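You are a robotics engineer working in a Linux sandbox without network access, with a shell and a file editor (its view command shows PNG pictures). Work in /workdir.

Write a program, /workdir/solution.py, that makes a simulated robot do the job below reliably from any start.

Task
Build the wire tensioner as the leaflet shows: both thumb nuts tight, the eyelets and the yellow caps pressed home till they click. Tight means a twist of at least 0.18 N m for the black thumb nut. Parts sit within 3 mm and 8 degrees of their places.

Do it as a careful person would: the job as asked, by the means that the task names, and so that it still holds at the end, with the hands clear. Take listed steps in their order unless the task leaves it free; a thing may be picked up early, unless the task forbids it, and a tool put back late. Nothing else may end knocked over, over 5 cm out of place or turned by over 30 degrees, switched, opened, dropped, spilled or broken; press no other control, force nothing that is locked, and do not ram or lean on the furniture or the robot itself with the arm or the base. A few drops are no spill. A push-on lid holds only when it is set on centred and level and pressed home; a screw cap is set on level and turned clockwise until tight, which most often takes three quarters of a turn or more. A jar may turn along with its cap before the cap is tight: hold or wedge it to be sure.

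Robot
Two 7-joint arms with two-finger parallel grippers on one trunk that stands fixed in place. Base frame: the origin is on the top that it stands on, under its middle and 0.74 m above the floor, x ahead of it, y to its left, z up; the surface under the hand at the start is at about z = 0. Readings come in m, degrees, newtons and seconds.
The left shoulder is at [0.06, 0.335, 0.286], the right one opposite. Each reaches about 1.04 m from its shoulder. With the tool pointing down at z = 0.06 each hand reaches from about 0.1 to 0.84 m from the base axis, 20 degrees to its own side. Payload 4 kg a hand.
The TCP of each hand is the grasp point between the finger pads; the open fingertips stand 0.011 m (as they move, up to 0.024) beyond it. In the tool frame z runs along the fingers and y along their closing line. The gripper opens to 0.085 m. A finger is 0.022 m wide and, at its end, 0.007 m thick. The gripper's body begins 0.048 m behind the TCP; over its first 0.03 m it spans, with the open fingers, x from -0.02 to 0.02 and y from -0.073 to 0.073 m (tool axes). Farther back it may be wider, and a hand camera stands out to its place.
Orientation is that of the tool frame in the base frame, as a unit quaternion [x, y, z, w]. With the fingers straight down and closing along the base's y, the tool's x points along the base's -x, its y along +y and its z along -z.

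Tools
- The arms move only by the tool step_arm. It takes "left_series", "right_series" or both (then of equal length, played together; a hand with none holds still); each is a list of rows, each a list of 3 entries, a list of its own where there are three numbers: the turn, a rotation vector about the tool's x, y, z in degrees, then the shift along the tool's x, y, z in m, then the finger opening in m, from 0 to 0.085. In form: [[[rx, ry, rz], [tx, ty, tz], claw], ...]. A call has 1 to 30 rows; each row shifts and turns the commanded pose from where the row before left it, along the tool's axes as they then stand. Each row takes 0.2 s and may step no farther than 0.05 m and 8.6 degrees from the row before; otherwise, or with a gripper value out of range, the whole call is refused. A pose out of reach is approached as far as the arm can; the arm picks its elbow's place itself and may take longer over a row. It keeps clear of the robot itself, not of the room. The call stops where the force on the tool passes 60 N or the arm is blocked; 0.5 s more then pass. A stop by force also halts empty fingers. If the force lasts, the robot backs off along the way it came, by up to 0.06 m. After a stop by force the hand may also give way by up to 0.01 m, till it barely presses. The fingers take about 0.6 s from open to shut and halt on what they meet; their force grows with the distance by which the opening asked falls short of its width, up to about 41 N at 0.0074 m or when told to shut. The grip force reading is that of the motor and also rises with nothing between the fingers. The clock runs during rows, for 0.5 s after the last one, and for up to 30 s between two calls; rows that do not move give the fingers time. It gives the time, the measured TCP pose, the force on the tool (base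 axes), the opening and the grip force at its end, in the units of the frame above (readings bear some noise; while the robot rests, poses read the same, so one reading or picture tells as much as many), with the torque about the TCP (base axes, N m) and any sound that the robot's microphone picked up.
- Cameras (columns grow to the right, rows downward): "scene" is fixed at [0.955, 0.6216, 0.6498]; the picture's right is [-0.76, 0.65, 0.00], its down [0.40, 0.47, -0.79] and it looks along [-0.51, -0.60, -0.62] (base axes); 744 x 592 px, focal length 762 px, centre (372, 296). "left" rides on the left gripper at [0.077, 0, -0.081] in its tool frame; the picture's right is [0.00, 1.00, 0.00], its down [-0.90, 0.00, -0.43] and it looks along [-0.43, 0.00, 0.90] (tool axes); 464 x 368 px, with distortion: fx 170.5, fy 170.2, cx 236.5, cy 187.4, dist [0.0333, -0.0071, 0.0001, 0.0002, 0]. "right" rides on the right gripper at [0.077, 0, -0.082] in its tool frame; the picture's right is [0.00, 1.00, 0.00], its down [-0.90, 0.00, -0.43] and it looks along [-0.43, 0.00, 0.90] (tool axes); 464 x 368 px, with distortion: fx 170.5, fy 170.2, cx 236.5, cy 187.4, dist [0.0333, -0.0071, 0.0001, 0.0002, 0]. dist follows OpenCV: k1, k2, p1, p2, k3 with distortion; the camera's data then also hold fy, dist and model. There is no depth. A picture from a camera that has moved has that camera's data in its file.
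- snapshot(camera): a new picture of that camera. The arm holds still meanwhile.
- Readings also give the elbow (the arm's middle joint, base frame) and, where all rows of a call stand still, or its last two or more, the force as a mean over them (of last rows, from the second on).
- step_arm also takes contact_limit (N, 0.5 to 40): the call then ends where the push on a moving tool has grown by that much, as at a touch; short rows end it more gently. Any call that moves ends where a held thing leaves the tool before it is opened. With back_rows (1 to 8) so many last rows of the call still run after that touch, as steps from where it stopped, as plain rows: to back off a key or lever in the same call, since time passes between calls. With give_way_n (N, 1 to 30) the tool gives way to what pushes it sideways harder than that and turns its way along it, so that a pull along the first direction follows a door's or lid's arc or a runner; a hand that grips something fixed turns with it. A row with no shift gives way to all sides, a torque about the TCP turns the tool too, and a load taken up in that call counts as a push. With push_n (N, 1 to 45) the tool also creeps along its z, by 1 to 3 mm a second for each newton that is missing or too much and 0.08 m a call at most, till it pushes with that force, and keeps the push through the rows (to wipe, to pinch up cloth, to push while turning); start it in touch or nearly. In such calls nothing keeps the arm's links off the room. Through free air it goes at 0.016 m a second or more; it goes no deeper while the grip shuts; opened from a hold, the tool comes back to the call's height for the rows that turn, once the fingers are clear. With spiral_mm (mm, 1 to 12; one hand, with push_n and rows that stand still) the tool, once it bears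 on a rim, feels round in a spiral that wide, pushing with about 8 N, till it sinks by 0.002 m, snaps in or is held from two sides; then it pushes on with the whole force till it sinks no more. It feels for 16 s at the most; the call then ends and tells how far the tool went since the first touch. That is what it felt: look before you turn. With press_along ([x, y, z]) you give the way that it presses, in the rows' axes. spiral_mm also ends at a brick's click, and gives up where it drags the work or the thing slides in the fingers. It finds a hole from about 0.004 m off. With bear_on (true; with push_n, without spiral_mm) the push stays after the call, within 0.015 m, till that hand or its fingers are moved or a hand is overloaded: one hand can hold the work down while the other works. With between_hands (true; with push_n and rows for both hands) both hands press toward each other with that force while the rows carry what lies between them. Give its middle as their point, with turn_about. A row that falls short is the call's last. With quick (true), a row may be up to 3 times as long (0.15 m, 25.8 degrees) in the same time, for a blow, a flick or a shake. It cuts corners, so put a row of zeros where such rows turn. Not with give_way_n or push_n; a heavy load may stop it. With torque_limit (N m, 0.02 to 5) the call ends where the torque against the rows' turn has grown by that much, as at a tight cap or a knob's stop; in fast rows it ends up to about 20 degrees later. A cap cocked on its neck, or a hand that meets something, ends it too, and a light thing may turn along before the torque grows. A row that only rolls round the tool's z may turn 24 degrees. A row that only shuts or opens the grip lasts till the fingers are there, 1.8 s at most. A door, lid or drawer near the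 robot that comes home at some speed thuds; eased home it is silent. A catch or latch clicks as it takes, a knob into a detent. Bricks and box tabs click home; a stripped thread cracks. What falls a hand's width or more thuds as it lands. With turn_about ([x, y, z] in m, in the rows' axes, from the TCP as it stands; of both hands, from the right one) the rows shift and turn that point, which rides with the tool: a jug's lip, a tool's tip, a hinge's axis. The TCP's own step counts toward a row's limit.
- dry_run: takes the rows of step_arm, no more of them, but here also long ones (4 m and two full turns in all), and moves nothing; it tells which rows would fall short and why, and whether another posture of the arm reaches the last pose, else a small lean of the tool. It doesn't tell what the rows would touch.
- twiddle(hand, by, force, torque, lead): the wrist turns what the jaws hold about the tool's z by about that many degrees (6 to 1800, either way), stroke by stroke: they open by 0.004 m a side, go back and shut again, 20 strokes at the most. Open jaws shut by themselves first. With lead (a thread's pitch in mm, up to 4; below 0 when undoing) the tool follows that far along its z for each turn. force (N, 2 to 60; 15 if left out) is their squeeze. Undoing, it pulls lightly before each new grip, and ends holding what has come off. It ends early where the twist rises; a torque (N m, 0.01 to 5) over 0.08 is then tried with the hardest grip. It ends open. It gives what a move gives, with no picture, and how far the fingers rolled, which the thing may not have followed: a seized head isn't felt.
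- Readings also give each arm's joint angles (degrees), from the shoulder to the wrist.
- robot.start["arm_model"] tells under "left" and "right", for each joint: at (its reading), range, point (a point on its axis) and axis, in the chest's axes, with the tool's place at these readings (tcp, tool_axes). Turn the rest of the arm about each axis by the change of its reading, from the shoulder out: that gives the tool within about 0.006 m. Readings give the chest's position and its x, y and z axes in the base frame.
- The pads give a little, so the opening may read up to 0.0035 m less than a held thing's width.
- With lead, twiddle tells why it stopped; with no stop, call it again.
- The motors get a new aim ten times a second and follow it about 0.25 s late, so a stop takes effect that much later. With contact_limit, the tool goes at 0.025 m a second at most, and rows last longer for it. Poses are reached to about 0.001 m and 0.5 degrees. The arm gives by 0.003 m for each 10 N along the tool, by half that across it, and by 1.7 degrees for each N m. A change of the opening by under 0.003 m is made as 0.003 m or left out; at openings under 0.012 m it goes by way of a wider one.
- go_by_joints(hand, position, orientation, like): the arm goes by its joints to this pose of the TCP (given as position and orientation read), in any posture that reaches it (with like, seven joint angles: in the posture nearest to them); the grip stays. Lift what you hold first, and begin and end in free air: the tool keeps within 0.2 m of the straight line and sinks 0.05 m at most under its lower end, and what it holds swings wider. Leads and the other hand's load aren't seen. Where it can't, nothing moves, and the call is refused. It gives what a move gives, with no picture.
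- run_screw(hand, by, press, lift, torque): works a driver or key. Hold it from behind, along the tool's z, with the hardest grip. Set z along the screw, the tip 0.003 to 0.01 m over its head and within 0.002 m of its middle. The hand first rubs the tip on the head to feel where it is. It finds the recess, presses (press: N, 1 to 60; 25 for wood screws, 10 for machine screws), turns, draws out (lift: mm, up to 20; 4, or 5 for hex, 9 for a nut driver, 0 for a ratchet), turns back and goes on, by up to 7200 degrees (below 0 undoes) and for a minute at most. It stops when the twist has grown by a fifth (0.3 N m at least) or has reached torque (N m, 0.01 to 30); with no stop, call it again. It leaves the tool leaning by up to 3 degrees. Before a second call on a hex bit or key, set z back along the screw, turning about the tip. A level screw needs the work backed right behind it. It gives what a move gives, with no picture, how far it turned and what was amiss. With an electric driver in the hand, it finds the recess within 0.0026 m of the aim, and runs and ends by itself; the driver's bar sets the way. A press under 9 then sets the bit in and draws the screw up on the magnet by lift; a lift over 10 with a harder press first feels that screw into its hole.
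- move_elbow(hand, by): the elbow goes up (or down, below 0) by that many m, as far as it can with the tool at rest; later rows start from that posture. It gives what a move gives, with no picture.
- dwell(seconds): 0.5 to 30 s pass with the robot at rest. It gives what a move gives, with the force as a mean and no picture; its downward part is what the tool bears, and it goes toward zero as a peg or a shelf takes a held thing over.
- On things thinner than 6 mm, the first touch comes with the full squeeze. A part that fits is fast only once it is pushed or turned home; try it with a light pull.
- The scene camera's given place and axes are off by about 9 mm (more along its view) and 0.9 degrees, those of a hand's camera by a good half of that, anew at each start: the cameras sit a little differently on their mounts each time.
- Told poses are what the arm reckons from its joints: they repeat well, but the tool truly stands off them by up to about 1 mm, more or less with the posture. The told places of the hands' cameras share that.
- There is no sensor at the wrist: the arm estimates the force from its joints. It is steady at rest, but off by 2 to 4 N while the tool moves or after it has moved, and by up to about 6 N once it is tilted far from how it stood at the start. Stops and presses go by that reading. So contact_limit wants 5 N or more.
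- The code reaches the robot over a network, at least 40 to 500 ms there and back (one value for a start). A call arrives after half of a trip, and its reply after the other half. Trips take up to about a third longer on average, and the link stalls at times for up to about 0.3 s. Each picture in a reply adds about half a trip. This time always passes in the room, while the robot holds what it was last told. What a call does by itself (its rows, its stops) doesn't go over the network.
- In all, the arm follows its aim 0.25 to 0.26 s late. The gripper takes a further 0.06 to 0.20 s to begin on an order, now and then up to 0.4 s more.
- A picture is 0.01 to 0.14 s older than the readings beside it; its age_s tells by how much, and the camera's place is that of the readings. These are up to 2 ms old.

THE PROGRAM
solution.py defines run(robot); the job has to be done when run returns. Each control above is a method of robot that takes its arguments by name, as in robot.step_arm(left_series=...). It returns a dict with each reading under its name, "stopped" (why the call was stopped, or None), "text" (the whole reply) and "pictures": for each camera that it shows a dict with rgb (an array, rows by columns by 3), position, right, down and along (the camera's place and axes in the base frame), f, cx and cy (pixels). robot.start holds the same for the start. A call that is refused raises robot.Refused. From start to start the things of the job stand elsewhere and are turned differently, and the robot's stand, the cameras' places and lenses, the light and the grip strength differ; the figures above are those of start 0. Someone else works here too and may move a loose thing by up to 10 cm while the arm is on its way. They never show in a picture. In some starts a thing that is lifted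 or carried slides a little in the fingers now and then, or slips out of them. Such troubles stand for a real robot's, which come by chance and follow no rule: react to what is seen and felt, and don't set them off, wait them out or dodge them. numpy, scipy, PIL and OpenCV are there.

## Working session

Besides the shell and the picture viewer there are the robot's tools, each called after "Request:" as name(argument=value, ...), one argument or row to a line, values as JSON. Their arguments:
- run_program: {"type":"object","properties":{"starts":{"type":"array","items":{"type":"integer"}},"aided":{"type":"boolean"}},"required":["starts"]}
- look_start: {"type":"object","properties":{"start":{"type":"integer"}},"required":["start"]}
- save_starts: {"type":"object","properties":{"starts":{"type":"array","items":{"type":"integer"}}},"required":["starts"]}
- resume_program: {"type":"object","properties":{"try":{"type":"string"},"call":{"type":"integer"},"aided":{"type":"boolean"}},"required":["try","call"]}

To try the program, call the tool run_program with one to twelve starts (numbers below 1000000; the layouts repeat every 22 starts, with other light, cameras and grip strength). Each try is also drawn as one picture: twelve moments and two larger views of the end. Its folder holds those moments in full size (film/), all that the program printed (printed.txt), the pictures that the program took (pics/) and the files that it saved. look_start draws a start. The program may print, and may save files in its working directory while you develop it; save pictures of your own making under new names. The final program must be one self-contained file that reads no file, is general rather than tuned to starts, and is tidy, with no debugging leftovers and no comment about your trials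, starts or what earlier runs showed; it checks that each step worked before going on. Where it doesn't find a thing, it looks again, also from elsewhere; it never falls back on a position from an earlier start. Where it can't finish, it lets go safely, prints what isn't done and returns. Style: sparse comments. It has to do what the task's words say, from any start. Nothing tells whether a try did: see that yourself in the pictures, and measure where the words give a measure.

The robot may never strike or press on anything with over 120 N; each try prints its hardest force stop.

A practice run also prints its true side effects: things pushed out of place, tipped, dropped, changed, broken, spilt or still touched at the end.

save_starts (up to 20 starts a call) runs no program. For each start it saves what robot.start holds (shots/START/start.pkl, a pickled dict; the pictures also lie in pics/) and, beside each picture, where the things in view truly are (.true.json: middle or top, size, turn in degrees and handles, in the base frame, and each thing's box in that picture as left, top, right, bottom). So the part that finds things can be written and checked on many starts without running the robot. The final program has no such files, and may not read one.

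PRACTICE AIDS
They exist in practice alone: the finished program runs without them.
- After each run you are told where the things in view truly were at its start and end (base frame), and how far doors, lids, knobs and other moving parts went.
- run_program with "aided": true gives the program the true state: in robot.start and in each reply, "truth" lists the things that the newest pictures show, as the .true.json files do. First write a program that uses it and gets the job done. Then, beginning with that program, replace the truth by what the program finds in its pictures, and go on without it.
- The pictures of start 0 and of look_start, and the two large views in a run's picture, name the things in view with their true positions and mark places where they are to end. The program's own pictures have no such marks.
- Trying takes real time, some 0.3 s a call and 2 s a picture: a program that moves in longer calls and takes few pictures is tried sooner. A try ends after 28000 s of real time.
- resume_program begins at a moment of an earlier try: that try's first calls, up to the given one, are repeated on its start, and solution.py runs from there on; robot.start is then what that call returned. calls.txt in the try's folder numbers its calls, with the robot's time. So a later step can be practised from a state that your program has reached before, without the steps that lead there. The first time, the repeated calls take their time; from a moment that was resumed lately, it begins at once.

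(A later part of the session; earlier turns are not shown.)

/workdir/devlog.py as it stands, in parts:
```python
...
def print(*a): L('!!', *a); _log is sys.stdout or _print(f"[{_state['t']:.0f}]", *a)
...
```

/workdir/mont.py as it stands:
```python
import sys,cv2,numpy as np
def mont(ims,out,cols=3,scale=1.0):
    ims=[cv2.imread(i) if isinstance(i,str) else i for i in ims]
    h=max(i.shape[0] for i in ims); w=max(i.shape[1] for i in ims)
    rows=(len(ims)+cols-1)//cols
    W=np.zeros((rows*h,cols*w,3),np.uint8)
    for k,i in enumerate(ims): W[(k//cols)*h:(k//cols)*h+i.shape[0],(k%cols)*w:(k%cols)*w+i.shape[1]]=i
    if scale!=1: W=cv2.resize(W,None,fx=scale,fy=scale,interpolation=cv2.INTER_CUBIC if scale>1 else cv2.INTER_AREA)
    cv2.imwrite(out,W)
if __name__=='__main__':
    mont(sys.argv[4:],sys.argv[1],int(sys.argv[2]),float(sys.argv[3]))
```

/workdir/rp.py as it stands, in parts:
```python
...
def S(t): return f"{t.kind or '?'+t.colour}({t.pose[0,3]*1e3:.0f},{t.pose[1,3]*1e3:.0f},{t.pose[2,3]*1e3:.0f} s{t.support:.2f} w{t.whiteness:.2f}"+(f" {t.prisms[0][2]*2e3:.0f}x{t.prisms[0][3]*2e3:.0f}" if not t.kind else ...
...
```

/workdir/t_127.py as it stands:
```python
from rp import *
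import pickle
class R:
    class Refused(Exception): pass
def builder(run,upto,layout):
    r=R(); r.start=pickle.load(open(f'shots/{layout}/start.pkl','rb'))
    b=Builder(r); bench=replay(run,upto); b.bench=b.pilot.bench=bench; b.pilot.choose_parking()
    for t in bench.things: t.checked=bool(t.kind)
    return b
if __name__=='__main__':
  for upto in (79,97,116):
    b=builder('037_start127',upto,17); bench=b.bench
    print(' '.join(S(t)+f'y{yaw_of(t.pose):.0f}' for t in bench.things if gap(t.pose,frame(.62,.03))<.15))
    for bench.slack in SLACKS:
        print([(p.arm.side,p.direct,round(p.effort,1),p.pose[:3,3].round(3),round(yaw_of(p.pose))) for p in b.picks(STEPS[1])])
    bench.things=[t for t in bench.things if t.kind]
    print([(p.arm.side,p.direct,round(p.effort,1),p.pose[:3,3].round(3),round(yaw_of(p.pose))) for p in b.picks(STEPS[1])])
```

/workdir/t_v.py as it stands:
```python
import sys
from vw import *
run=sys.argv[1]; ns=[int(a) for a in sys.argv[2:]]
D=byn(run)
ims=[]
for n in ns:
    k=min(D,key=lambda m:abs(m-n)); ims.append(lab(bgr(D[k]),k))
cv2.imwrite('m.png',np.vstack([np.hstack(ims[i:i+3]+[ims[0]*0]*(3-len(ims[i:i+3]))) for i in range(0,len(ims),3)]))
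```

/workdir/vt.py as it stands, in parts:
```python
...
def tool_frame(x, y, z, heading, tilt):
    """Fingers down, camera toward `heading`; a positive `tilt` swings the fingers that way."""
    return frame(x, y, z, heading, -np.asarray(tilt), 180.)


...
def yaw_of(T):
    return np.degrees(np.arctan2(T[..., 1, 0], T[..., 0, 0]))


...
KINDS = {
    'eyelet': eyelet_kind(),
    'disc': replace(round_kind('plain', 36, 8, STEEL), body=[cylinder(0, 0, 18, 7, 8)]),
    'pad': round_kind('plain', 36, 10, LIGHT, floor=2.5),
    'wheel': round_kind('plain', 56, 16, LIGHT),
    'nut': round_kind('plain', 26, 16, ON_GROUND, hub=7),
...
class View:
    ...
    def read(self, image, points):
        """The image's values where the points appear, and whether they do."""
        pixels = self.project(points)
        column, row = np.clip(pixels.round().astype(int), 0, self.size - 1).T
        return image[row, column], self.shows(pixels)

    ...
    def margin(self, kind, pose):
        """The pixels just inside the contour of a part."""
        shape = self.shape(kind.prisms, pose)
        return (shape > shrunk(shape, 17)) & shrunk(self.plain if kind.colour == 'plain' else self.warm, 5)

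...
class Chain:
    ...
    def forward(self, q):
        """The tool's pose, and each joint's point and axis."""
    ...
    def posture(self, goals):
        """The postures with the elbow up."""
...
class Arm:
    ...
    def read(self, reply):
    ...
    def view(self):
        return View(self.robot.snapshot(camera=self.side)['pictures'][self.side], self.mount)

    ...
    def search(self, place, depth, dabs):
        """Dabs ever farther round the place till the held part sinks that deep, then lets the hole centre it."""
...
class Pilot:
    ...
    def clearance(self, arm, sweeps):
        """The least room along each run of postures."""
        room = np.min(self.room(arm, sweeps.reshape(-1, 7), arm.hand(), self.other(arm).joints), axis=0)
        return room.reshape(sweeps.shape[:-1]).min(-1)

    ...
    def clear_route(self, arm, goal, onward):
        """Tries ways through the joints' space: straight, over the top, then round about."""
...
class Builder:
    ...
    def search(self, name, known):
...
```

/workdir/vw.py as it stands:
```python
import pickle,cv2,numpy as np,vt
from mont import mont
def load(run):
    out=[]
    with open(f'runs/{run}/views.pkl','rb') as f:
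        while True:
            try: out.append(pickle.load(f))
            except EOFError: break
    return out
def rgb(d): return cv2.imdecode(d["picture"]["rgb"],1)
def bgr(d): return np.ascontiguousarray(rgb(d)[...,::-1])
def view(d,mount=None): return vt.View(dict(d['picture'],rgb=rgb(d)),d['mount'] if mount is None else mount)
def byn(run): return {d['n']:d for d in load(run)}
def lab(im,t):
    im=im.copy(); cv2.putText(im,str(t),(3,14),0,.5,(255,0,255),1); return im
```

View /workdir/runs/037_start124/film.png

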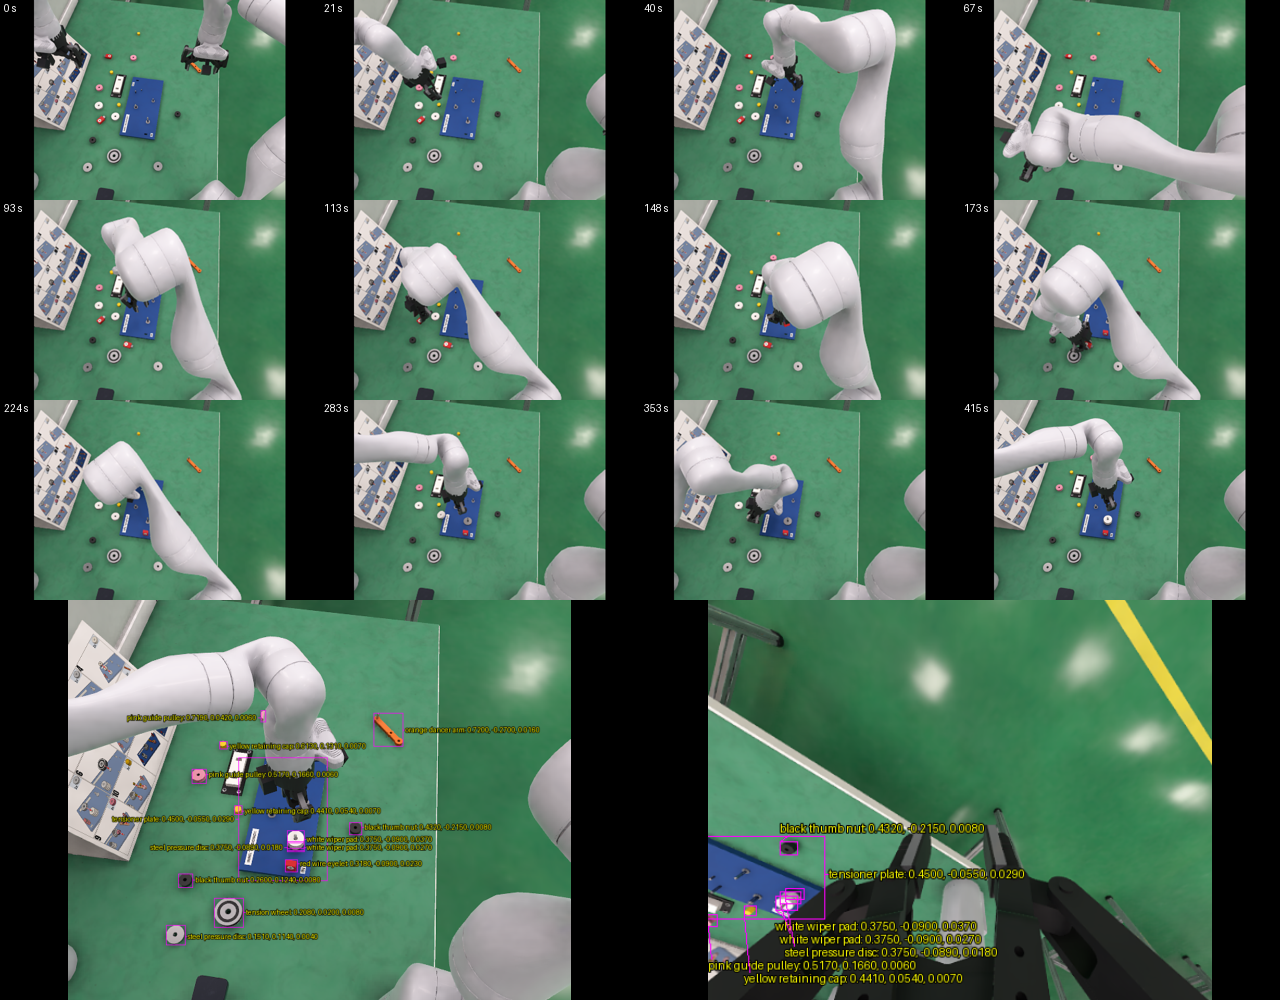

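```bash
cd /workdir; sed -n 158,184p runs/037_start124/log.txt | cut -c1-230; grep "flew left" runs/037_start124/log.txt | head -20 | cut -c1-120; tail -5 runs/037_start124/calls.txt
```

```text
[218 389s]     search True -4.4,-3.3:0.0/8 -0.6,-0.8:1.6/7
[218 389s]     threaded True [-0.6 -0.9 34.9] rest 0.0 entry 36.5
[218 389s]     let go, part at (374.8,-90.5,56.9 y-59.3)
[221 392s]   flew left (374,-91,204 h-60 t0) [58, 34, 8, 79, -5, 67, 10]
[222 392s]     plate (450.4,-53.7,0.0 y0.4) [([0.45, -0.055], 0.0)] uncovered  lever 
[222 392s]     height -1.4(0.75)
[222 392s] STEP upper pad real 467
[222 392s]   pick left pad (375.7,74.0,0.0 y-0.0) (376,74,25 h-45 t0) direct e2.5 s0.97 w1.00
[223 394s]   flew left (375,75,105 h-45 t-0) [47, 29, 12, 111, -9, 41, 14]
[225 396s]   flew left (377,74,50 h-45 t-0) [46, 36, 10, 113, -10, 32, 16]
[226 398s]     feel free [ 0.1  0.4 -0.4] F 2.1
[229 401s]   took (376.5,74.8,0.0 y0.0) s0.97 op 24.6 in hand [-0.3  0.   0.7]
[230 403s]   flew left (376,-89,205 h-59 t0) [57, 34, 8, 79, -5, 68, 10]
[231 403s]     plate (449.8,-54.5,0.0 y0.3) [([0.45, -0.055], 0.0)] uncovered 0 lever 
[232 404s]   flew left (376,-90,94 h-60 t0) [58, 42, 8, 87, -6, 51, 12]
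[238 411s]     search True -4.6,-2.7:0.1/8 -0.3,-0.5:1.1/6
[238 411s]     threaded True [-0.3 -0.5 25.3] rest 0.0 entry 26.5
[238 411s]     let go, part at (374.9,-90.4,57.3 y-59.7)
[241 415s]   flew left (376,-90,204 h-60 t-0) [57, 34, 7, 79, -5, 68, 10]
[242 415s]     plate (449.6,-54.1,0.0 y0.3) [([0.45, -0.055], 0.0)] uncovered  lever 
[242 415s]     height -1.6(0.81)
[242 415s] STEP upper steel disc real 495
[242 415s]   pick right disc (151.7,113.2,0.0 y0.0) (152,113,24 h75 t0) direct e3.1 s1.00 w0.54
[242 415s] !! no clear way for the left arm
[242 415s] STEP upper steel disc real 499
[242 415s]   pick right disc (151.7,113.2,0.0 y0.0) (152,113,24 h75 t0) direct e3.1 s1.00 w0.54
[242 415s] !! no clear way for the left arm
[6 16s]   flew left (484,-35,169 h-150 t-0) [28, 43, -25, 73, 18, 68, 96]
[8 21s]   flew left (407,33,218 h-60 t20) [24, 15, -12, 111, -8, 36, 30]
[10 24s]   flew left (424,-53,170 h0 t0) [52, 36, 9, 82, -6, 62, -41]
[13 28s]   flew left (394,-114,148 h45 t20) [75, 46, 22, 72, 4, 69, -105]
[15 33s]   flew left (385,393,328 h10 t-0) [8, 3, 20, 100, -1, 78, 3]
[139 247s]   flew left (195,-156,103 h-75 t-0) [66, 40, -13, 90, 11, 51, -8]
[141 249s]   flew left (194,-161,49 h-75 t0) [68, 45, -12, 92, 12, 44, -10]
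[146 257s]   flew left (376,-90,148 h-60 t-0) [47, 38, -10, 83, 7, 59, 1]
[148 259s]   flew left (376,-90,95 h-59 t0) [47, 42, -9, 87, 8, 51, 0]
[158 272s]   flew left (375,-90,148 h-60 t-0) [47, 38, -10, 83, 7, 59, 1]
[160 274s]   flew left (381,59,105 h-60 t0) [32, 31, -11, 108, 8, 42, 12]
[162 275s]   flew left (384,57,51 h-60 t-0) [34, 37, -9, 110, 10, 34, 11]
[170 320s]   flew left (473,-11,260 h-40 t-15) [37, 46, -5, 48, 3, 102, -1]
[172 323s]   flew left (462,97,67 h-60 t0) [23, 39, -10, 101, 9, 41, 22]
[174 325s]   flew left (294,3,66 h-60 t-0) [50, 34, -6, 113, 7, 34, -1]
[177 333s]   flew left (370,150,44 h-150 t20) [13, 40, -6, 111, -16, 44, 145]
[180 340s]   flew left (392,23,110 h-92 t-15) [60, 40, 18, 91, -1, 60, 47]
[182 341s]   flew left (392,33,56 h-91 t-15) [60, 44, 17, 95, -1, 53, 46]
[186 348s]   flew left (379,51,103 h-80 t-30) [63, 48, 21, 83, 2, 76, 34]
[189 350s]   flew left (376,71,53 h-80 t-30) [57, 50, 11, 88, 7, 68, 28]
307 412.6 s step_arm
308 413.4 s step_arm
309 413.6 s dry_run
310 414.8 s step_arm
311 414.9 s snapshot
```

```bash
cd /workdir; cat > t_124.py <<'E'
from t_127 import *
b=builder('037_start124',242,14); bench=b.bench; p=b.pilot
print(' '.join(S(t) for t in bench.things))
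L,Rr=b.arms
def setq(arm,q):
    arm.joints=np.radians(q); arm.pose=arm.aim=arm.chain.forward(arm.joints[None])[0][0]
setq(L,[57,34,7,79,-5,68,10]); setq(Rr,np.degrees(Rr.chain.posture(Rr.parking[None])[0])); L.claw=L.opening=.049
print('park',L.parking[:3,3],yaw_of(L.parking),Rr.parking[:3,3])
L.allows=lambda poses:True
start=L.joints; end=L.chain.posture(L.parking[None])[0]; print(np.degrees(end).round())
print(p.clearance(L,start[None]),p.clearance(L,end[None]))
for lf in [bench.leaflet]:
    r=p.clear_route(L,L.parking,[]); print(r and len(r))
print(p.clearance(L,np.linspace(start,end,20)[:,None]).round(3))
E
python t_124.py
```

```text
cap(886,44,0 s0.97 w0.79 d0.59) pulley(719,43,0 s0.84 w0.92 d0.30) pulley(517,167,0 s0.97 w0.91 d0.26) lever(719,-269,0 s0.84 w0.79 d0.38) cap(441,54,0 s1.00 w0.84 d0.12) ?plain(545,80,0 s0.00 w0.96 128x50 d0.18) wheel(210,20,0 s0.97 w0.62 d0.17) nut(432,-214,0 s1.00 w0.21 d0.30) cap(611,130,0 s1.00 w0.77 d0.24) ?plain(505,-700,0 s0.00 w0.71 68x54 d0.53) ?plain(677,-532,0 s0.00 w0.69 59x52 d0.41) ?plain(677,-701,0 s0.00 w0.69 66x51 d0.51) ?plain(151,-528,0 s0.00 w0.61 47x25 d0.36) disc(152,113,0 s1.00 w0.54 d0.23) nut(262,122,0 s0.66 w0.16 d0.28)
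park [0.39036708 0.33528793 0.25      ] 0.0 [ 0.27145285 -0.58820654  0.25      ]
[ -1.   7.   0. 110.  -0.  63.   1.]
0.038116169571876524 0.04671824651956558
12
[0.038 0.039 0.04  0.041 0.042 0.043 0.044 0.045 0.046 0.047 0.048 0.049
 0.05  0.051 0.052 0.053 0.053 0.054 0.055 0.047]
```

```bash
cd /workdir; cat >> t_124.py <<'E'
old=tool_frame(.385,.393,.33,10,0)
print('old parking',p.clearance(L,L.chain.posture(old[None])), bench.leaflet[:3,3])
D=load('037_start124')
import pickle
E
python t_124.py | tail -1; python - <<'E'
from vw import *
D=load('037_start124')
print([ (t['name'],t['centre'],t['yaw']) for t in D[0]['truth'] if 'leaf' in t['name']])
E
ls runs/037_start124/pics | head -8
```

```text
old parking -0.006940397992730142 [0.5247 0.2773 0.    ]
[]
000_left.json
000_left.png
000_right.json
000_right.png
000_scene.json
000_scene.png
001_scene.json
001_scene.png
```

```bash
cd /workdir; awk '/STEP cap on the dancer/{f=1} f' runs/037_start116/log.txt | grep -v "flew\|move_elbow\|STEP" | cut -c1-230 | head -40
```

```text
[853 1603s]   search for cap 0
[861 1617s]   examined cap -> cap (322.3,-54.1,14.0 y111.9) askew tilt 25 doubt 0 [('ning cap', [0.322, -0.051, 0.02], 90)]
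[861 1617s] !! found no cap that can be taken and fitted
[873 1632s]   located 4 (299.8,-24.2,0.0 y-101.4) [-0.  -4.7 -6.8] [-0.05  0.11 -0.66]
[873 1632s]   search for cap 0
[881 1647s]   examined cap -> cap (322.1,-55.0,14.6 y-19.1) askew tilt 31 doubt 0 [('ning cap', [0.322, -0.051, 0.02], 90)]
[881 1647s] !! found no cap that can be taken and fitted
[892 1660s]   located 4 (299.8,-24.3,0.0 y-101.4) [-0.  -4.7 -6.8] [-0.05  0.11 -0.66]
[892 1660s]   search for cap 0
[900 1676s]   examined cap -> cap (321.6,-54.9,14.4 y-2.6) askew tilt 29 doubt 0 [('ning cap', [0.322, -0.051, 0.02], 90)]
[900 1676s] !! found no cap that can be taken and fitted
[911 1689s]   located 4 (300.0,-24.2,0.0 y-101.4) [-0.  -4.7 -6.8] [-0.05  0.11 -0.66]
[911 1689s]   search for cap 0
[919 1705s]   examined cap -> cap (321.7,-54.8,14.2 y-142.3) askew tilt 28 doubt 0 [('ning cap', [0.322, -0.051, 0.02], 90)]
[919 1705s] !! found no cap that can be taken and fitted
[930 1718s]   located 4 (299.9,-24.1,0.0 y-101.4) [-0.  -4.7 -6.8] [-0.05  0.11 -0.66]
[930 1718s]   search for cap 0
[938 1734s]   examined cap -> cap (322.0,-54.8,14.8 y47.7) askew tilt 31 doubt 0 [('ning cap', [0.322, -0.051, 0.02], 90)]
[938 1734s] !! found no cap that can be taken and fitted
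[949 1747s]   located 4 (299.8,-24.1,0.0 y-101.4) [-0.  -4.7 -6.8] [-0.05  0.11 -0.66]
[949 1747s]   search for cap 0
[957 1762s]   examined cap -> cap (322.0,-54.9,14.7 y178.2) askew tilt 29 doubt 0 [('ning cap', [0.322, -0.051, 0.02], 90)]
[957 1762s] !! found no cap that can be taken and fitted
[968 1775s]   located 4 (300.0,-24.2,0.0 y-101.4) [-0.  -4.7 -6.8] [-0.05  0.11 -0.66]
[968 1775s]   search for cap 0
[976 1790s]   examined cap -> cap (322.5,-55.0,15.0 y-34.0) askew tilt 32 doubt 0 [('ning cap', [0.322, -0.051, 0.02], 90)]
[976 1790s] !! found no cap that can be taken and fitted
[987 1803s]   located 4 (299.9,-24.1,0.0 y-101.4) [-0.  -4.7 -6.8] [-0.05  0.11 -0.66]
[987 1803s]   search for cap 0
[995 1819s]   examined cap -> cap (322.2,-54.8,14.7 y-142.0) askew tilt 30 doubt 0 [('ning cap', [0.322, -0.051, 0.02], 90)]
[995 1819s] !! found no cap that can be taken and fitted
[1006 1832s]   located 4 (299.9,-24.0,0.0 y-101.4) [-0.  -4.7 -6.8] [-0.05  0.11 -0.66]
[1006 1832s]   search for cap 0
[1014 1848s]   examined cap -> cap (322.0,-54.3,14.6 y-171.8) askew tilt 28 doubt 0 [('ning cap', [0.322, -0.051, 0.02], 90)]
[1014 1848s] !! found no cap that can be taken and fitted
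[1025 1861s]   located 4 (299.9,-24.1,0.0 y-101.4) [-0.  -4.7 -6.8] [-0.05  0.11 -0.66]
[1025 1861s]   search for cap 0
[1033 1876s]   examined cap -> cap (321.8,-54.7,14.6 y-142.7) askew tilt 29 doubt 0 [('ning cap', [0.322, -0.051, 0.02], 90)]
[1033 1876s] !! found no cap that can be taken and fitted
[1044 1890s]   located 4 (300.1,-24.1,0.0 y-101.4) [-0.  -4.7 -6.8] [-0.05  0.11 -0.66]
```

```bash
cd /workdir; for r in 037_start112 037_start123 037_start130 037_start111 037_start116 036_start1 036_start6; do echo "== $r"; grep -v "move_elbow\|STEP" runs/$r/log.txt | grep -B5 -A0 "fingers missed" | cut -c1-200 | head -14; done
```

```text
== 037_start112
[159 241s]   pick right disc (473.8,-291.5,0.0 y-0.0) (474,-291,24 h-0 t0) direct e2.9 s0.91 w0.41
[160 245s]   flew left (390,336,330 h-0 t0) [1, 3, 3, 99, 0, 78, 2]
[161 249s]   flew right (475,-292,104 h-0 t0) [4, 30, -1, 109, 1, 40, -7]
[163 251s]   flew right (473,-292,49 h0 t-0) [4, 36, -1, 112, 1, 32, -6]
[164 254s]     feel free [ 0.1 -0.2 -0.1] F -0.2
[166 256s] !! the fingers missed the disc
== 037_start123
[101 211s]     let go, part at (345.6,-187.8,23.0 y-97.4)
[104 215s]   pick right disc (301.7,305.1,0.0 y-0.0) (302,305,24 h75 t0) direct e2.5 s1.00 w0.46
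[105 219s]   flew right (301,305,104 h75 t-0) [66, 63, -10, 39, 9, 78, 2]
[107 222s]   flew right (304,307,50 h75 t-0) [66, 66, -10, 42, 10, 72, 2]
[108 224s]     feel free [-0.2 -0.6 -0.6] F 1.1
[110 227s] !! the fingers missed the disc
== 037_start130
[417 969s]     height -0.9(0.68)
[417 969s]   pick right pulley (799.0,-219.5,0.0 y0.0) (796,-219,27 h0 t15) aside e3.7 s1.00 w0.95
[418 973s]   flew right (786,-220,108 h0 t15) [12, 58, 6, 51, -3, 56, -8]
[420 974s]   flew right (796,-220,52 h-0 t15) [11, 63, 6, 50, -4, 52, -7]
[421 977s]     feel free [-1.1 -0.7 -0.8] F 2.3
[423 981s] !! the fingers missed the pulley
== 037_start111
[24 50s] BEARINGS (539.5,177.8,0.0 y-0.1) lever 244,-273; pulley 446,-282; eyelet 429,-213; cap 276,-115; cap 113,53; pulley 465,-142; cap 492,95; pad 118,129; pad 88,201; plain 429,7; eyelet 453,203;
[24 50s]   pick right eyelet (428.5,-212.7,0.0 y55.9) (428,-214,28 h56 t-15) aside e4.2 s0.70 w0.83
[25 57s]   flew right (434,-205,106 h56 t-15) [25, 35, 1, 101, 9, 57, 26]
[27 59s]   flew right (426,-214,52 h59 t-15) [25, 40, 1, 106, 11, 48, 27]
[28 61s]     feel free [0.2 0.1 0.9] F -0.6
[30 64s] !! the fingers missed the eyelet
== 037_start116
[27 57s] BEARINGS (566.0,124.7,0.0 y1.4) cap 527,-16; cap 496,21; pulley 464,-145; eyelet 464,-229; wheel 402,370; disc 354,288; plain 430,-43; nut 285,254; pad 153,131; eyelet 506,-88; pad 292,347; l
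[27 57s]   pick right eyelet (506.4,-88.4,0.0 y21.5) (503,-90,25 h22 t0) aside e4.1 s0.87 w0.81
[28 60s]   flew right (501,-90,104 h21 t0) [27, 38, -1, 92, 1, 50, -8]
[30 61s]   flew right (503,-93,51 h20 t0) [28, 43, 0, 94, 1, 43, -9]
[31 64s]     feel free [-0.5 -0.4  0.1] F 2.7
[33 66s] !! the fingers missed the eyelet
== 036_start1
[25 53s]   located 4 (295.3,100.4,0.0 y-89.6) [-6.2 -5.7  0. ] [-0.13  1.06 -0.62]
[25 53s] BEARINGS (541.0,179.3,0.0 y0.0) lever 234,-271; eyelet 429,-214; cap 277,-114; cap 114,54; pulley 467,-143; cap 494,95; pad 120,131; pad 91,202; plain 430,8; cap -39,-104; eyelet 455,203; whe
[26 59s]   flew right (495,94,106 h45 t0) [40, 51, -8, 65, 7, 64, -4]
[28 61s]   flew right (496,94,50 h45 t-0) [40, 55, -8, 67, 8, 58, -4]
[29 63s]     feel free [-1.   0.2  0.8] F 0.1
[31 66s] !! cap the fingers missed the cap
== 036_start6
[27 58s] BEARINGS (565.8,126.1,0.0 y0.9) cap 525,-15; cap 493,22; eyelet 505,-87; pulley 464,-143; eyelet 464,-227; wheel 399,369; disc 353,286; plain 429,-43; nut 277,252; pad 150,129; pulley 148,-47
[29 66s]   flew right (274,-587,250 h-50 t-0) [-23, 8, 31, 110, -4, 63, 6]
[30 71s]   flew left (524,-15,104 h-45 t-0) [43, 47, 12, 74, -10, 60, 15]
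[32 73s]   flew left (529,-20,51 h-45 t-0) [42, 52, 10, 74, -10, 55, 16]
[33 75s]     feel free [-0.6 -0.2 -0.2] F 1.8
[35 78s] !! cap the fingers missed the cap
```

```bash
cd /workdir; for r in 037_start112 037_start123 037_start130 037_start111 037_start116; do echo "== $r"; grep -v "move_elbow\|STEP\|flew" runs/$r/log.txt | grep -A5 "fingers missed" | cut -c1-200 | head -6; done; python t_v.py 037_start116 857 859 861 877 879 881
```

```text
== 037_start112
[166 256s] !! the fingers missed the disc
[174 268s]   examined disc -> None (474.2,-292.3,0.0 y0.0)  tilt 0 doubt 1 []
[184 297s]   examined disc -> disc (382.5,-282.5,0.0 y0.0)  tilt 0 doubt 0 [('ure disc', [0.383, -0.282, 0.004], 0)]
[184 297s]   pick left disc (382.5,-282.5,0.0 y0.0) (383,-282,24 h-60 t0) direct e1.5 s1.00 w0.44
[190 313s]     feel free [ 0.3 -0.9  0.8] F 1.3
[193 316s]   took (383.2,-282.8,0.0 y-0.0) s0.97 op 34.8 in hand [-0.7  0.   0.7]
== 037_start123
[110 227s] !! the fingers missed the disc
[117 239s]   examined disc -> None (303.6,306.5,0.0 y-0.0)  tilt 0 doubt 1 []
[117 239s]   pick right disc (449.0,-12.4,0.0 y0.0) (449,-12,24 h45 t0) direct e2.6 s0.94 w0.55
[121 249s]     feel free [-0.1 -0.2 -0.8] F 0.7
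[124 253s]   took (448.5,-12.9,0.0 y0.0) s1.00 op 36.0 in hand [-0.1  0.  -0.1]
[126 256s]     plate (295.9,-48.3,0.0 y-89.7) [([0.295, -0.05], -90.0)] uncovered 8 lever 
== 037_start130
[423 981s] !! the fingers missed the pulley
[431 990s]   examined pulley -> None (798.5,-219.5,0.0 y-0.0)  tilt 0 doubt 1 []
[431 990s]   search for pulley 1
[444 1009s]   examined pulley -> pulley (861.6,-171.6,0.0 y0.0)  tilt 0 doubt 0 [('e pulley', [0.863, -0.173, 0.006], 0)]
[444 1009s]   pick right pulley (861.6,-171.6,0.0 y0.0) (857,-174,27 h30 t25) aside e4.1 s1.00 w0.97
[448 1016s]     feel free [-0.1 -0.1  0.3] F 3.8
== 037_start111
[30 64s] !! the fingers missed the eyelet
[38 76s]   examined eyelet -> None (426.0,-213.6,0.0 y58.7)  tilt 0 doubt 1 []
[44 84s]   examined eyelet -> eyelet (395.2,-136.1,0.0 y61.1)  tilt 0 doubt 0 [('e eyelet', [0.395, -0.136, 0.007], 90)]
[44 84s]   pick right eyelet (395.2,-136.1,0.0 y61.1) (395,-137,28 h61 t-15) aside e4.2 s1.00 w0.80
[48 93s]     feel free [0.5 0.1 0.2] F 0.3
[50 95s]   took (394.8,-135.8,0.0 y60.0) s0.76 op 22.0 in hand [-0.1  0.   0.2]
== 037_start116
[33 66s] !! the fingers missed the eyelet
[41 75s]   examined eyelet -> None (506.5,-91.4,0.0 y20.5)  tilt 0 doubt 1 []
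[48 87s]   examined eyelet -> eyelet (558.4,-152.9,0.0 y8.3)  tilt 0 doubt 0 [('e eyelet', [0.558, -0.153, 0.007], 90)]
[48 87s]   pick left eyelet (558.4,-152.9,0.0 y8.3) (543,-155,25 h8 t50) direct e2.6 s1.00 w0.84
[57 110s]     feel free [ 0.4 -0.  -0.8] F -1.1
[60 113s]   took (558.1,-154.8,0.0 y7.4) s0.89 op 22.1 in hand [ 0.2  0.  -0.8]
```

View /workdir/m.png

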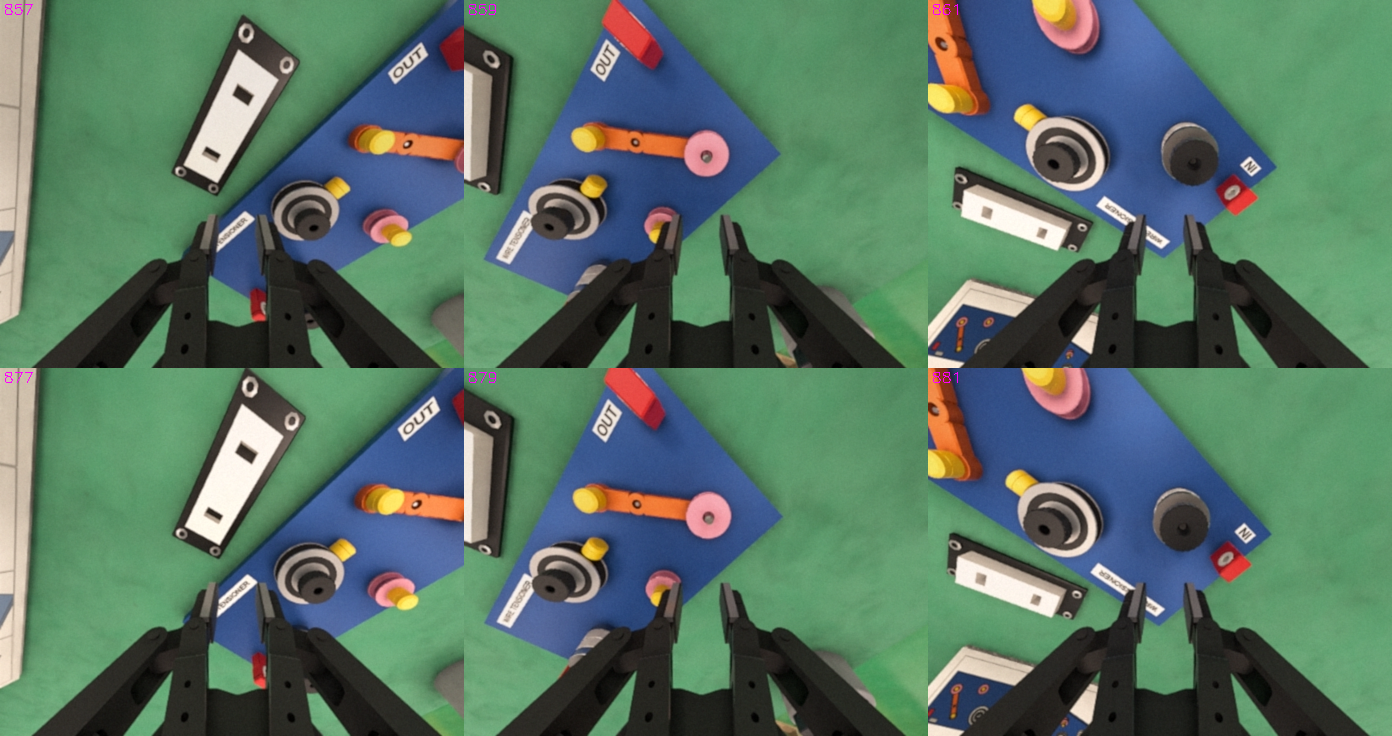

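```bash
cd /workdir; grep -v "move_elbow\|STEP" runs/037_start126/log.txt | grep -n "free place\|not to be seen\|found no" | cut -c1-90 | head -40; grep -v "move_elbow\|STEP" runs/037_start126/log.txt | grep -B12 -A8 -m1 "free place is" | cut -c1-200
```

```text
61:[87 160s] !! found no eyelet that can be taken and fitted
71:[103 182s] !! found no eyelet that can be taken and fitted
72:[106 184s] !! the plate is not to be seen
73:[108 184s] !! the plate is not to be seen
74:[110 184s] !! the plate is not to be seen
179:[277 448s] !! found no pad that can be taken and fitted
475:[744 1584s] !! the free place is taken
477:[747 1587s] !! the free place is taken
479:[752 1600s] !! the free place is taken
481:[756 1611s] !! the free place is taken
483:[759 1614s] !! the free place is taken
485:[764 1625s] !! the free place is taken
487:[769 1638s] !! the free place is taken
489:[773 1643s] !! the free place is taken
491:[776 1646s] !! the free place is taken
493:[779 1651s] !! the free place is taken
495:[784 1664s] !! the free place is taken
497:[789 1679s] !! the free place is taken
499:[792 1686s] !! the free place is taken
501:[796 1696s] !! the free place is taken
503:[799 1699s] !! the free place is taken
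505:[804 1711s] !! the free place is taken
507:[809 1722s] !! the free place is taken
[726 1553s]   flew right (390,236,260 h60 t-0) [57, 56, -14, 27, 12, 98, -3]
[728 1556s]   flew right (491,122,109 h60 t-0) [40, 54, -15, 60, 12, 68, 7]
[730 1558s]   flew right (288,240,108 h60 t0) [62, 52, -13, 63, 12, 66, -16]
[732 1561s]   flew right (256,107,109 h-30 t-0) [71, 35, 8, 97, -6, 48, -90]
[733 1561s]   examined lever -> lever (385.3,199.3,20.5 y-84.0) askew tilt 89 doubt 0 [('ncer arm', [0.4, 0.201, 0.021], 90)]
[733 1561s]   pick left lever (385.3,199.3,20.5 y-84.0) (420,159,40 h7 t-29) aside e0.2 s1.00 w0.87
[735 1568s]   flew right (390,-335,330 h0 t-0) [12, 3, 14, 99, -1, 78, 2]
[736 1572s]   flew left (440,161,113 h7 t-29) [18, 47, 3, 81, -11, 81, -18]
[738 1573s]   flew left (420,158,65 h7 t-30) [19, 49, 2, 87, -12, 73, -17]
[739 1576s]     feel free [ 0.4 -0.6  0.2] F -0.7
[741 1578s]   took (385.3,199.3,20.5 y-84.0) s1.00 op 6.1 in hand [-0.4  0.   1.3]
[743 1584s]   flew left (482,-61,102 h30 t50) [73, 54, 10, 83, 49, 61, -128]
[744 1584s] !! the free place is taken
[746 1587s]   flew left (503,-169,102 h-0 t50) [73, 53, 10, 87, 67, 41, -122]
[747 1587s] !! the free place is taken
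[751 1600s]   flew left (620,-45,102 h-105 t50) [5, 65, -19, 60, -38, 63, 111]
[752 1600s] !! the free place is taken
[755 1611s]   flew left (482,-60,102 h29 t50) [73, 54, 11, 84, 49, 60, -127]
[756 1611s] !! the free place is taken
[758 1614s]   flew left (504,-169,101 h0 t50) [75, 53, 13, 87, 66, 40, -122]
[759 1614s] !! the free place is taken
```

```bash
cd /workdir; sed -n '/^\[8[0-9] /,/^\[125 /p' runs/037_start126/log.txt | grep -v "move_elbow\|STEP" | cut -c1-200 | head -40; python t_v.py 037_start126 744 747 752 106 108 110
```

```text
[80 148s]     step_arm {} (335.5,159.4,40.2 y-10.9) F [0.3, 2.0, 9.6] op 0.0221 q  ['heard: snap']
[81 149s]     press 26 True 7.7/7 6.9/10 6.5/11 3.2/10 2.9/2
[81 149s]     let go, part at (310.4,164.4,23.9 y104.5)
[84 151s]   pick left eyelet (372.7,-25.1,0.0 y86.5) (372,-29,25 h-94 t0) aside e5.8 s0.83 w0.79
[85 155s]   flew right (391,-335,331 h0 t-0) [10, 3, 11, 99, 0, 78, 2]
[86 160s]   flew left (371,-30,106 h-94 t-0) [43, 36, -10, 97, 8, 48, 38]
[87 160s] !! the eyelet needs another grip
[87 160s] !! found no eyelet that can be taken and fitted
[90 164s]   flew left (455,204,169 h-135 t0) [1, 25, -22, 104, 11, 52, 107]
[92 167s]   flew left (416,207,169 h-60 t-0) [15, 20, -5, 111, 2, 50, 39]
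[94 170s]   flew left (401,172,169 h15 t0) [32, 19, 10, 112, -4, 49, -35]
[96 173s]   flew left (370,118,148 h45 t20) [70, 24, 26, 117, 14, 43, -101]
[97 173s]   located 4 (452.9,172.9,0.0 y-10.4) [ 2.7 -3.1 -0.1] [-0.78  0.56 -0.65]
[98 177s]   flew left (449,-91,66 h60 t0) [54, 50, 13, 77, -12, 56, -99]
[100 180s]   flew left (242,-35,64 h60 t-0) [73, 34, 13, 113, -13, 34, -111]
[102 182s]   flew left (300,-134,65 h0 t-0) [61, 44, -3, 88, 2, 48, -64]
[103 182s]   examined eyelet -> eyelet (374.9,-24.3,0.0 y88.2)  tilt 0 doubt 0 [('e eyelet', [0.374, -0.024, 0.007], 90)]
[103 182s] !! found no eyelet that can be taken and fitted
[106 184s] !! the plate is not to be seen
[108 184s] !! the plate is not to be seen
[110 184s] !! the plate is not to be seen
[113 189s]   flew left (432,149,169 h90 t-0) [43, 24, 23, 106, -12, 52, -104]
[115 192s]   flew left (401,172,169 h14 t0) [29, 19, 6, 112, -2, 50, -37]
[117 195s]   flew left (416,208,170 h-60 t-0) [11, 20, -10, 111, 5, 50, 36]
[119 198s]   flew left (432,268,148 h-90 t20) [-27, 26, -26, 115, -13, 44, 102]
[120 198s]   located 4 (452.8,172.8,0.0 y-10.3) [ 2.7 -3.1 -0.1] [-0.78  0.56 -0.65]
[121 202s]   flew left (488,52,67 h-90 t0) [28, 43, -8, 91, 7, 46, 52]
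[123 204s]   flew left (320,95,64 h-120 t-0) [31, 31, -15, 123, 17, 29, 61]
[125 207s]   flew left (444,-96,67 h-150 t-0) [36, 52, -23, 76, 22, 57, 87]
```

View /workdir/m.png

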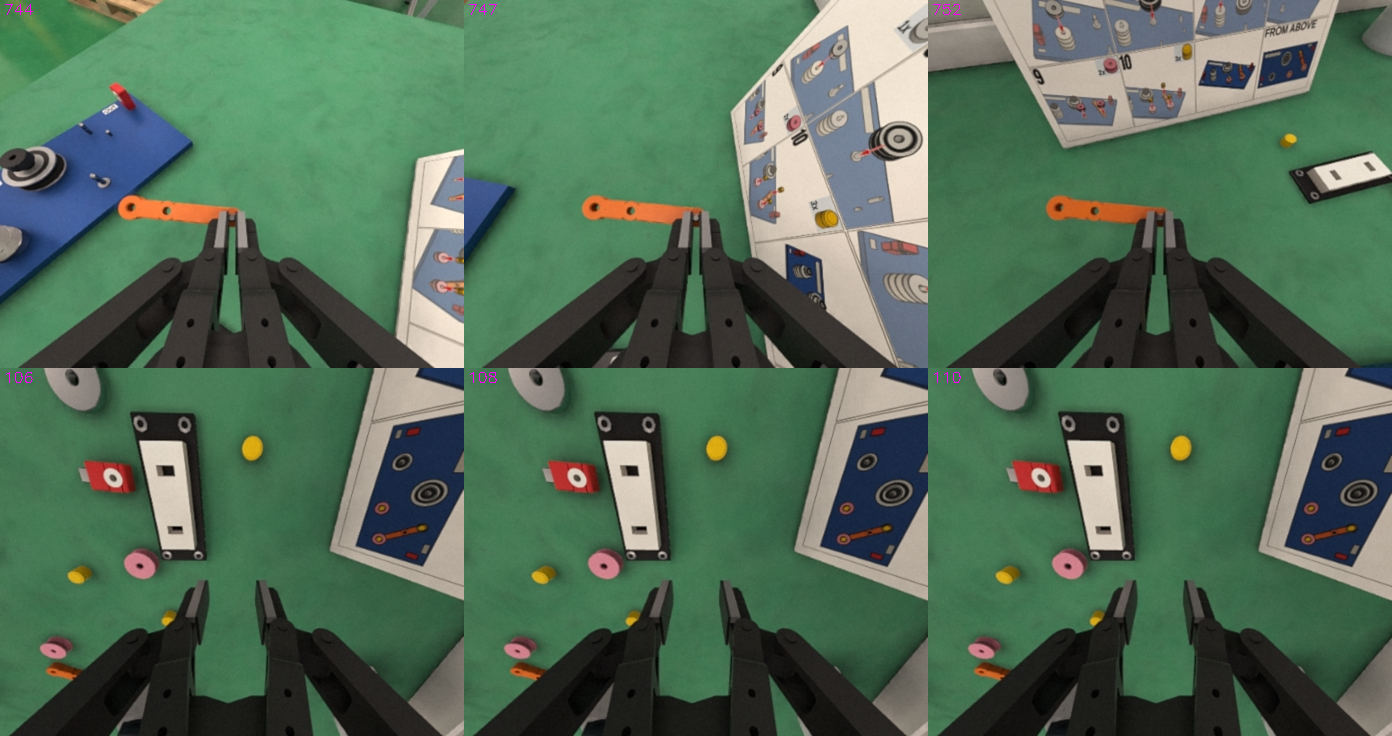

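```bash
cd /workdir; grep -v "move_elbow\|STEP\|flew" runs/037_start128/log.txt | grep -B6 -A0 "does not go on\|has slid" | cut -c1-330; echo; grep -v "move_elbow\|STEP\|flew" runs/037_start131/log.txt | grep -B3 -A0 "has slid" | cut -c1-200; echo; grep -v "move_elbow\|STEP\|flew" runs/037_start126/log.txt | grep -B4 -A4 "found no pad" | cut -c1-200; for r in 123 131; do grep "!!" runs/037_start$r/log.txt | cut -c1-80 | sed 's/^\[[0-9]* //' | tr '\n' ';'; echo; done
```

```text
[70 128s]     feel free [ 0.7 -0.1  0.4] F 3.3
[73 131s]   took (455.2,13.9,0.0 y-145.9) s0.61 op 22.4 in hand [0.1 0.  0.7]
[75 134s]     plate (294.4,51.8,0.0 y-90.2) [([0.295, 0.05], -90.0)] uncovered 0 lever 
[93 162s]     search True -5.0,-0.1:1.2/3 0.2,-0.8:0.1/6 -0.8,0.3:0.3/7 0.3,-1.6:0.2/6 1.2,0.4:0.2/5 -1.6,-0.8:0.2/5 2.0,-1.4:0.3/2 -0.9,1.3:0.6/5 -0.8,-1.8:0.5/3 2.2,0.2:0.4/2 -1.9,0.7:0.9/5 1.1,-2.7:0.7/2 0.5,2.2:1.0/4
[93 162s]     threaded True [0.5 2.2 6.8] rest 4.0 entry 9.0
[101 168s]     press 26 False 8.8/7 8.8/11 8.7/15 8.7/18 8.7/22 8.7/25 8.7/29 9.0/0
[101 168s] !! the eyelet in the OUT slot does not go on
--
[335 686s]     let go, part at (424.8,74.7,-0.2 y-30.1)
[339 690s]   aside (413,81,106 h-30 t15)
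[339 690s]   pick right nut (424.7,75.8,0.0 y0.0) (425,76,25 h45 t0) direct e1.6 s1.00 w0.21
[343 697s]     feel free [ 1.4 -0.3 -0.3] F 0.8
[346 699s]   took (424.3,76.1,0.0 y-0.0) s0.75 op 26.0 in hand [-0.6  0.  -0.5]
[348 701s]     plate (294.8,51.1,0.0 y-90.3) [([0.295, 0.05], -90.0)] uncovered 39 lever 
[348 701s] !! the nut has slid in the fingers

[320 605s]     feel free [-0.3  0.2 -0.4] F -0.3
[323 609s]   took (524.4,-135.2,0.0 y0.0) s0.75 op 26.0 in hand [ 0.2  0.  -0.8]
[325 612s]     plate (294.6,49.7,0.0 y-90.3) [] uncovered 42 lever 
[325 612s] !! the nut has slid in the fingers
--
[422 965s]     feel free [ 0.2 -0.4  0.3] F 3.1
[425 968s]   took (424.1,75.5,0.0 y-0.0) s0.75 op 26.0 in hand [0.  0.  0.2]
[427 970s]     plate (294.8,49.8,0.0 y-90.1) [([0.295, 0.05], -90.0)] uncovered 44 lever 
[427 970s] !! the nut has slid in the fingers

[269 432s]     height -1.0(0.97)
[269 432s]   pick left pad (764.2,158.1,0.0 y-0.0) (762,160,27 h-45 t15) aside e3.9 s1.00 w0.45
[274 444s]     feel free [-0.   0.1  0.5] F 1.0
[276 447s] !! that is a disc
[277 448s] !! found no pad that can be taken and fitted
[288 466s]   located 4 (452.5,172.5,0.0 y-10.6) [ 2.7 -3.1 -0.1] [-0.78  0.56 -0.65]
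[294 475s]   examined pad -> pad (456.1,83.0,7.0 y115.9) askew tilt 23 doubt 0 [('iper pad', [0.455, 0.08, 0.011], 23)]
[294 475s]   pick left pad (456.1,83.0,7.0 y115.9) (454,71,27 h-98 t-33) aside e-2.0 s1.00 w1.01
[299 487s]     feel free [-0.4 -0.6  0.8] F -1.5
227s] !! the fingers missed the disc;285s] !! * dropped the pad (260,25,149 h61 t0);287s] !! the pad slipped out of the fingers;311s] !! the lower pad has not stayed on;455s] !! the disc is not where it was;583s] !! * dropped the wheel (358,35,124 h49 t0);585s] !! the wheel slipped out of the fingers;1478s] !! no clear way for the left arm;1771s] !! * dropped the cap (339,-111,128 h-60 t0);1773s] !! the cap slipped out of the fingers;1788s] !! the cap on the pivot has not stayed on;1854s] !! * dropped the cap (363,-94,159 h-56 t-0);1856s] !! the cap slipped out of the fingers;2079s] !! the tensioner is built;
254s] !! * dropped the disc (321,165,130 h62 t-0);256s] !! the disc slipped out of the fingers;561s] !! * dropped the nut (210,149,174 h55 t-1);563s] !! the nut slipped out of the fingers;612s] !! the nut has slid in the fingers;970s] !! the nut has slid in the fingers;1250s] !! * dropped the lever (256,-84,111 h-90 t-0);1252s] !! the lever slipped out of the fingers;1478s] !! * dropped the cap (337,-12,128 h45 t0);1480s] !! the cap slipped out of the fingers;1496s] !! the cap on the pivot has not stayed on;1529s] !! * dropped the cap (312,3,172 h45 t-0);1531s] !! the cap slipped out of the fingers;1867s] !! the tensioner is built;
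```

```bash
cd /workdir; python - <<'E'
import re,glob
from collections import defaultdict
U=defaultdict(list)
for d in glob.glob('runs/03[167]_*')+glob.glob('runs/028_*'):
    k=None
    try: log=open(d+'/log.txt').read().splitlines()
    except: continue
    for l in log:
        m=re.search(r' pick \w+ (\w+)',l)
        if m: k=m[1]
        m=re.search(r'uncovered (\d+)',l)
        if m: U[k].append(int(m[1]))
for k,v in U.items(): print(k,len(v),sorted(v)[-12:])
E
cat > t_un.py <<'E'
import sys
from vw import *
from vt import *
ims=[]
for run,n in [('037_start128',348),('037_start131',325),('037_start131',427)]:
    D=byn(run); b=D[n]; a=D[max(k for k in D if k<n)]
    va,vb=view(a),view(b); k=KINDS[a['load'][0]]
    m=va.margin(k,a['pose']@a['load'][1])
    for d,mm in ((a,m),(b,m&vb.ground)):
        im=bgr(d); im=np.clip(im*1.6,0,255).astype(np.uint8); im2=im.copy(); im2[mm]=(0,0,255)
        ims.append(cv2.resize(np.hstack([im[160:270,180:290],im2[160:270,180:290]]),None,fx=3,fy=3,interpolation=cv2.INTER_NEAREST))
cv2.imwrite('m.png',np.vstack([np.hstack(ims[i:i+2]) for i in range(0,len(ims),2)]))
E
python t_un.py
```

```text
eyelet 75 [0, 0, 0, 0, 0, 0, 0, 0, 0, 0, 0, 0]
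disc 63 [3, 3, 3, 4, 4, 4, 5, 5, 5, 8, 8, 10]
pad 66 [1, 2, 2, 2, 3, 3, 3, 3, 6, 8, 9, 10]
wheel 30 [0, 0, 0, 1, 1, 2, 2, 2, 3, 4, 5, 8]
nut 77 [28, 39, 42, 42, 44, 49, 53, 54, 56, 59, 71, 74]
lever 27 [0, 0, 0, 0, 0, 0, 0, 0, 0, 0, 0, 0]
pulley 50 [0, 0, 0, 0, 0, 0, 0, 0, 0, 0, 0, 0]
cap 64 [0, 0, 0, 0, 0, 0, 0, 0, 0, 0, 0, 0]
```

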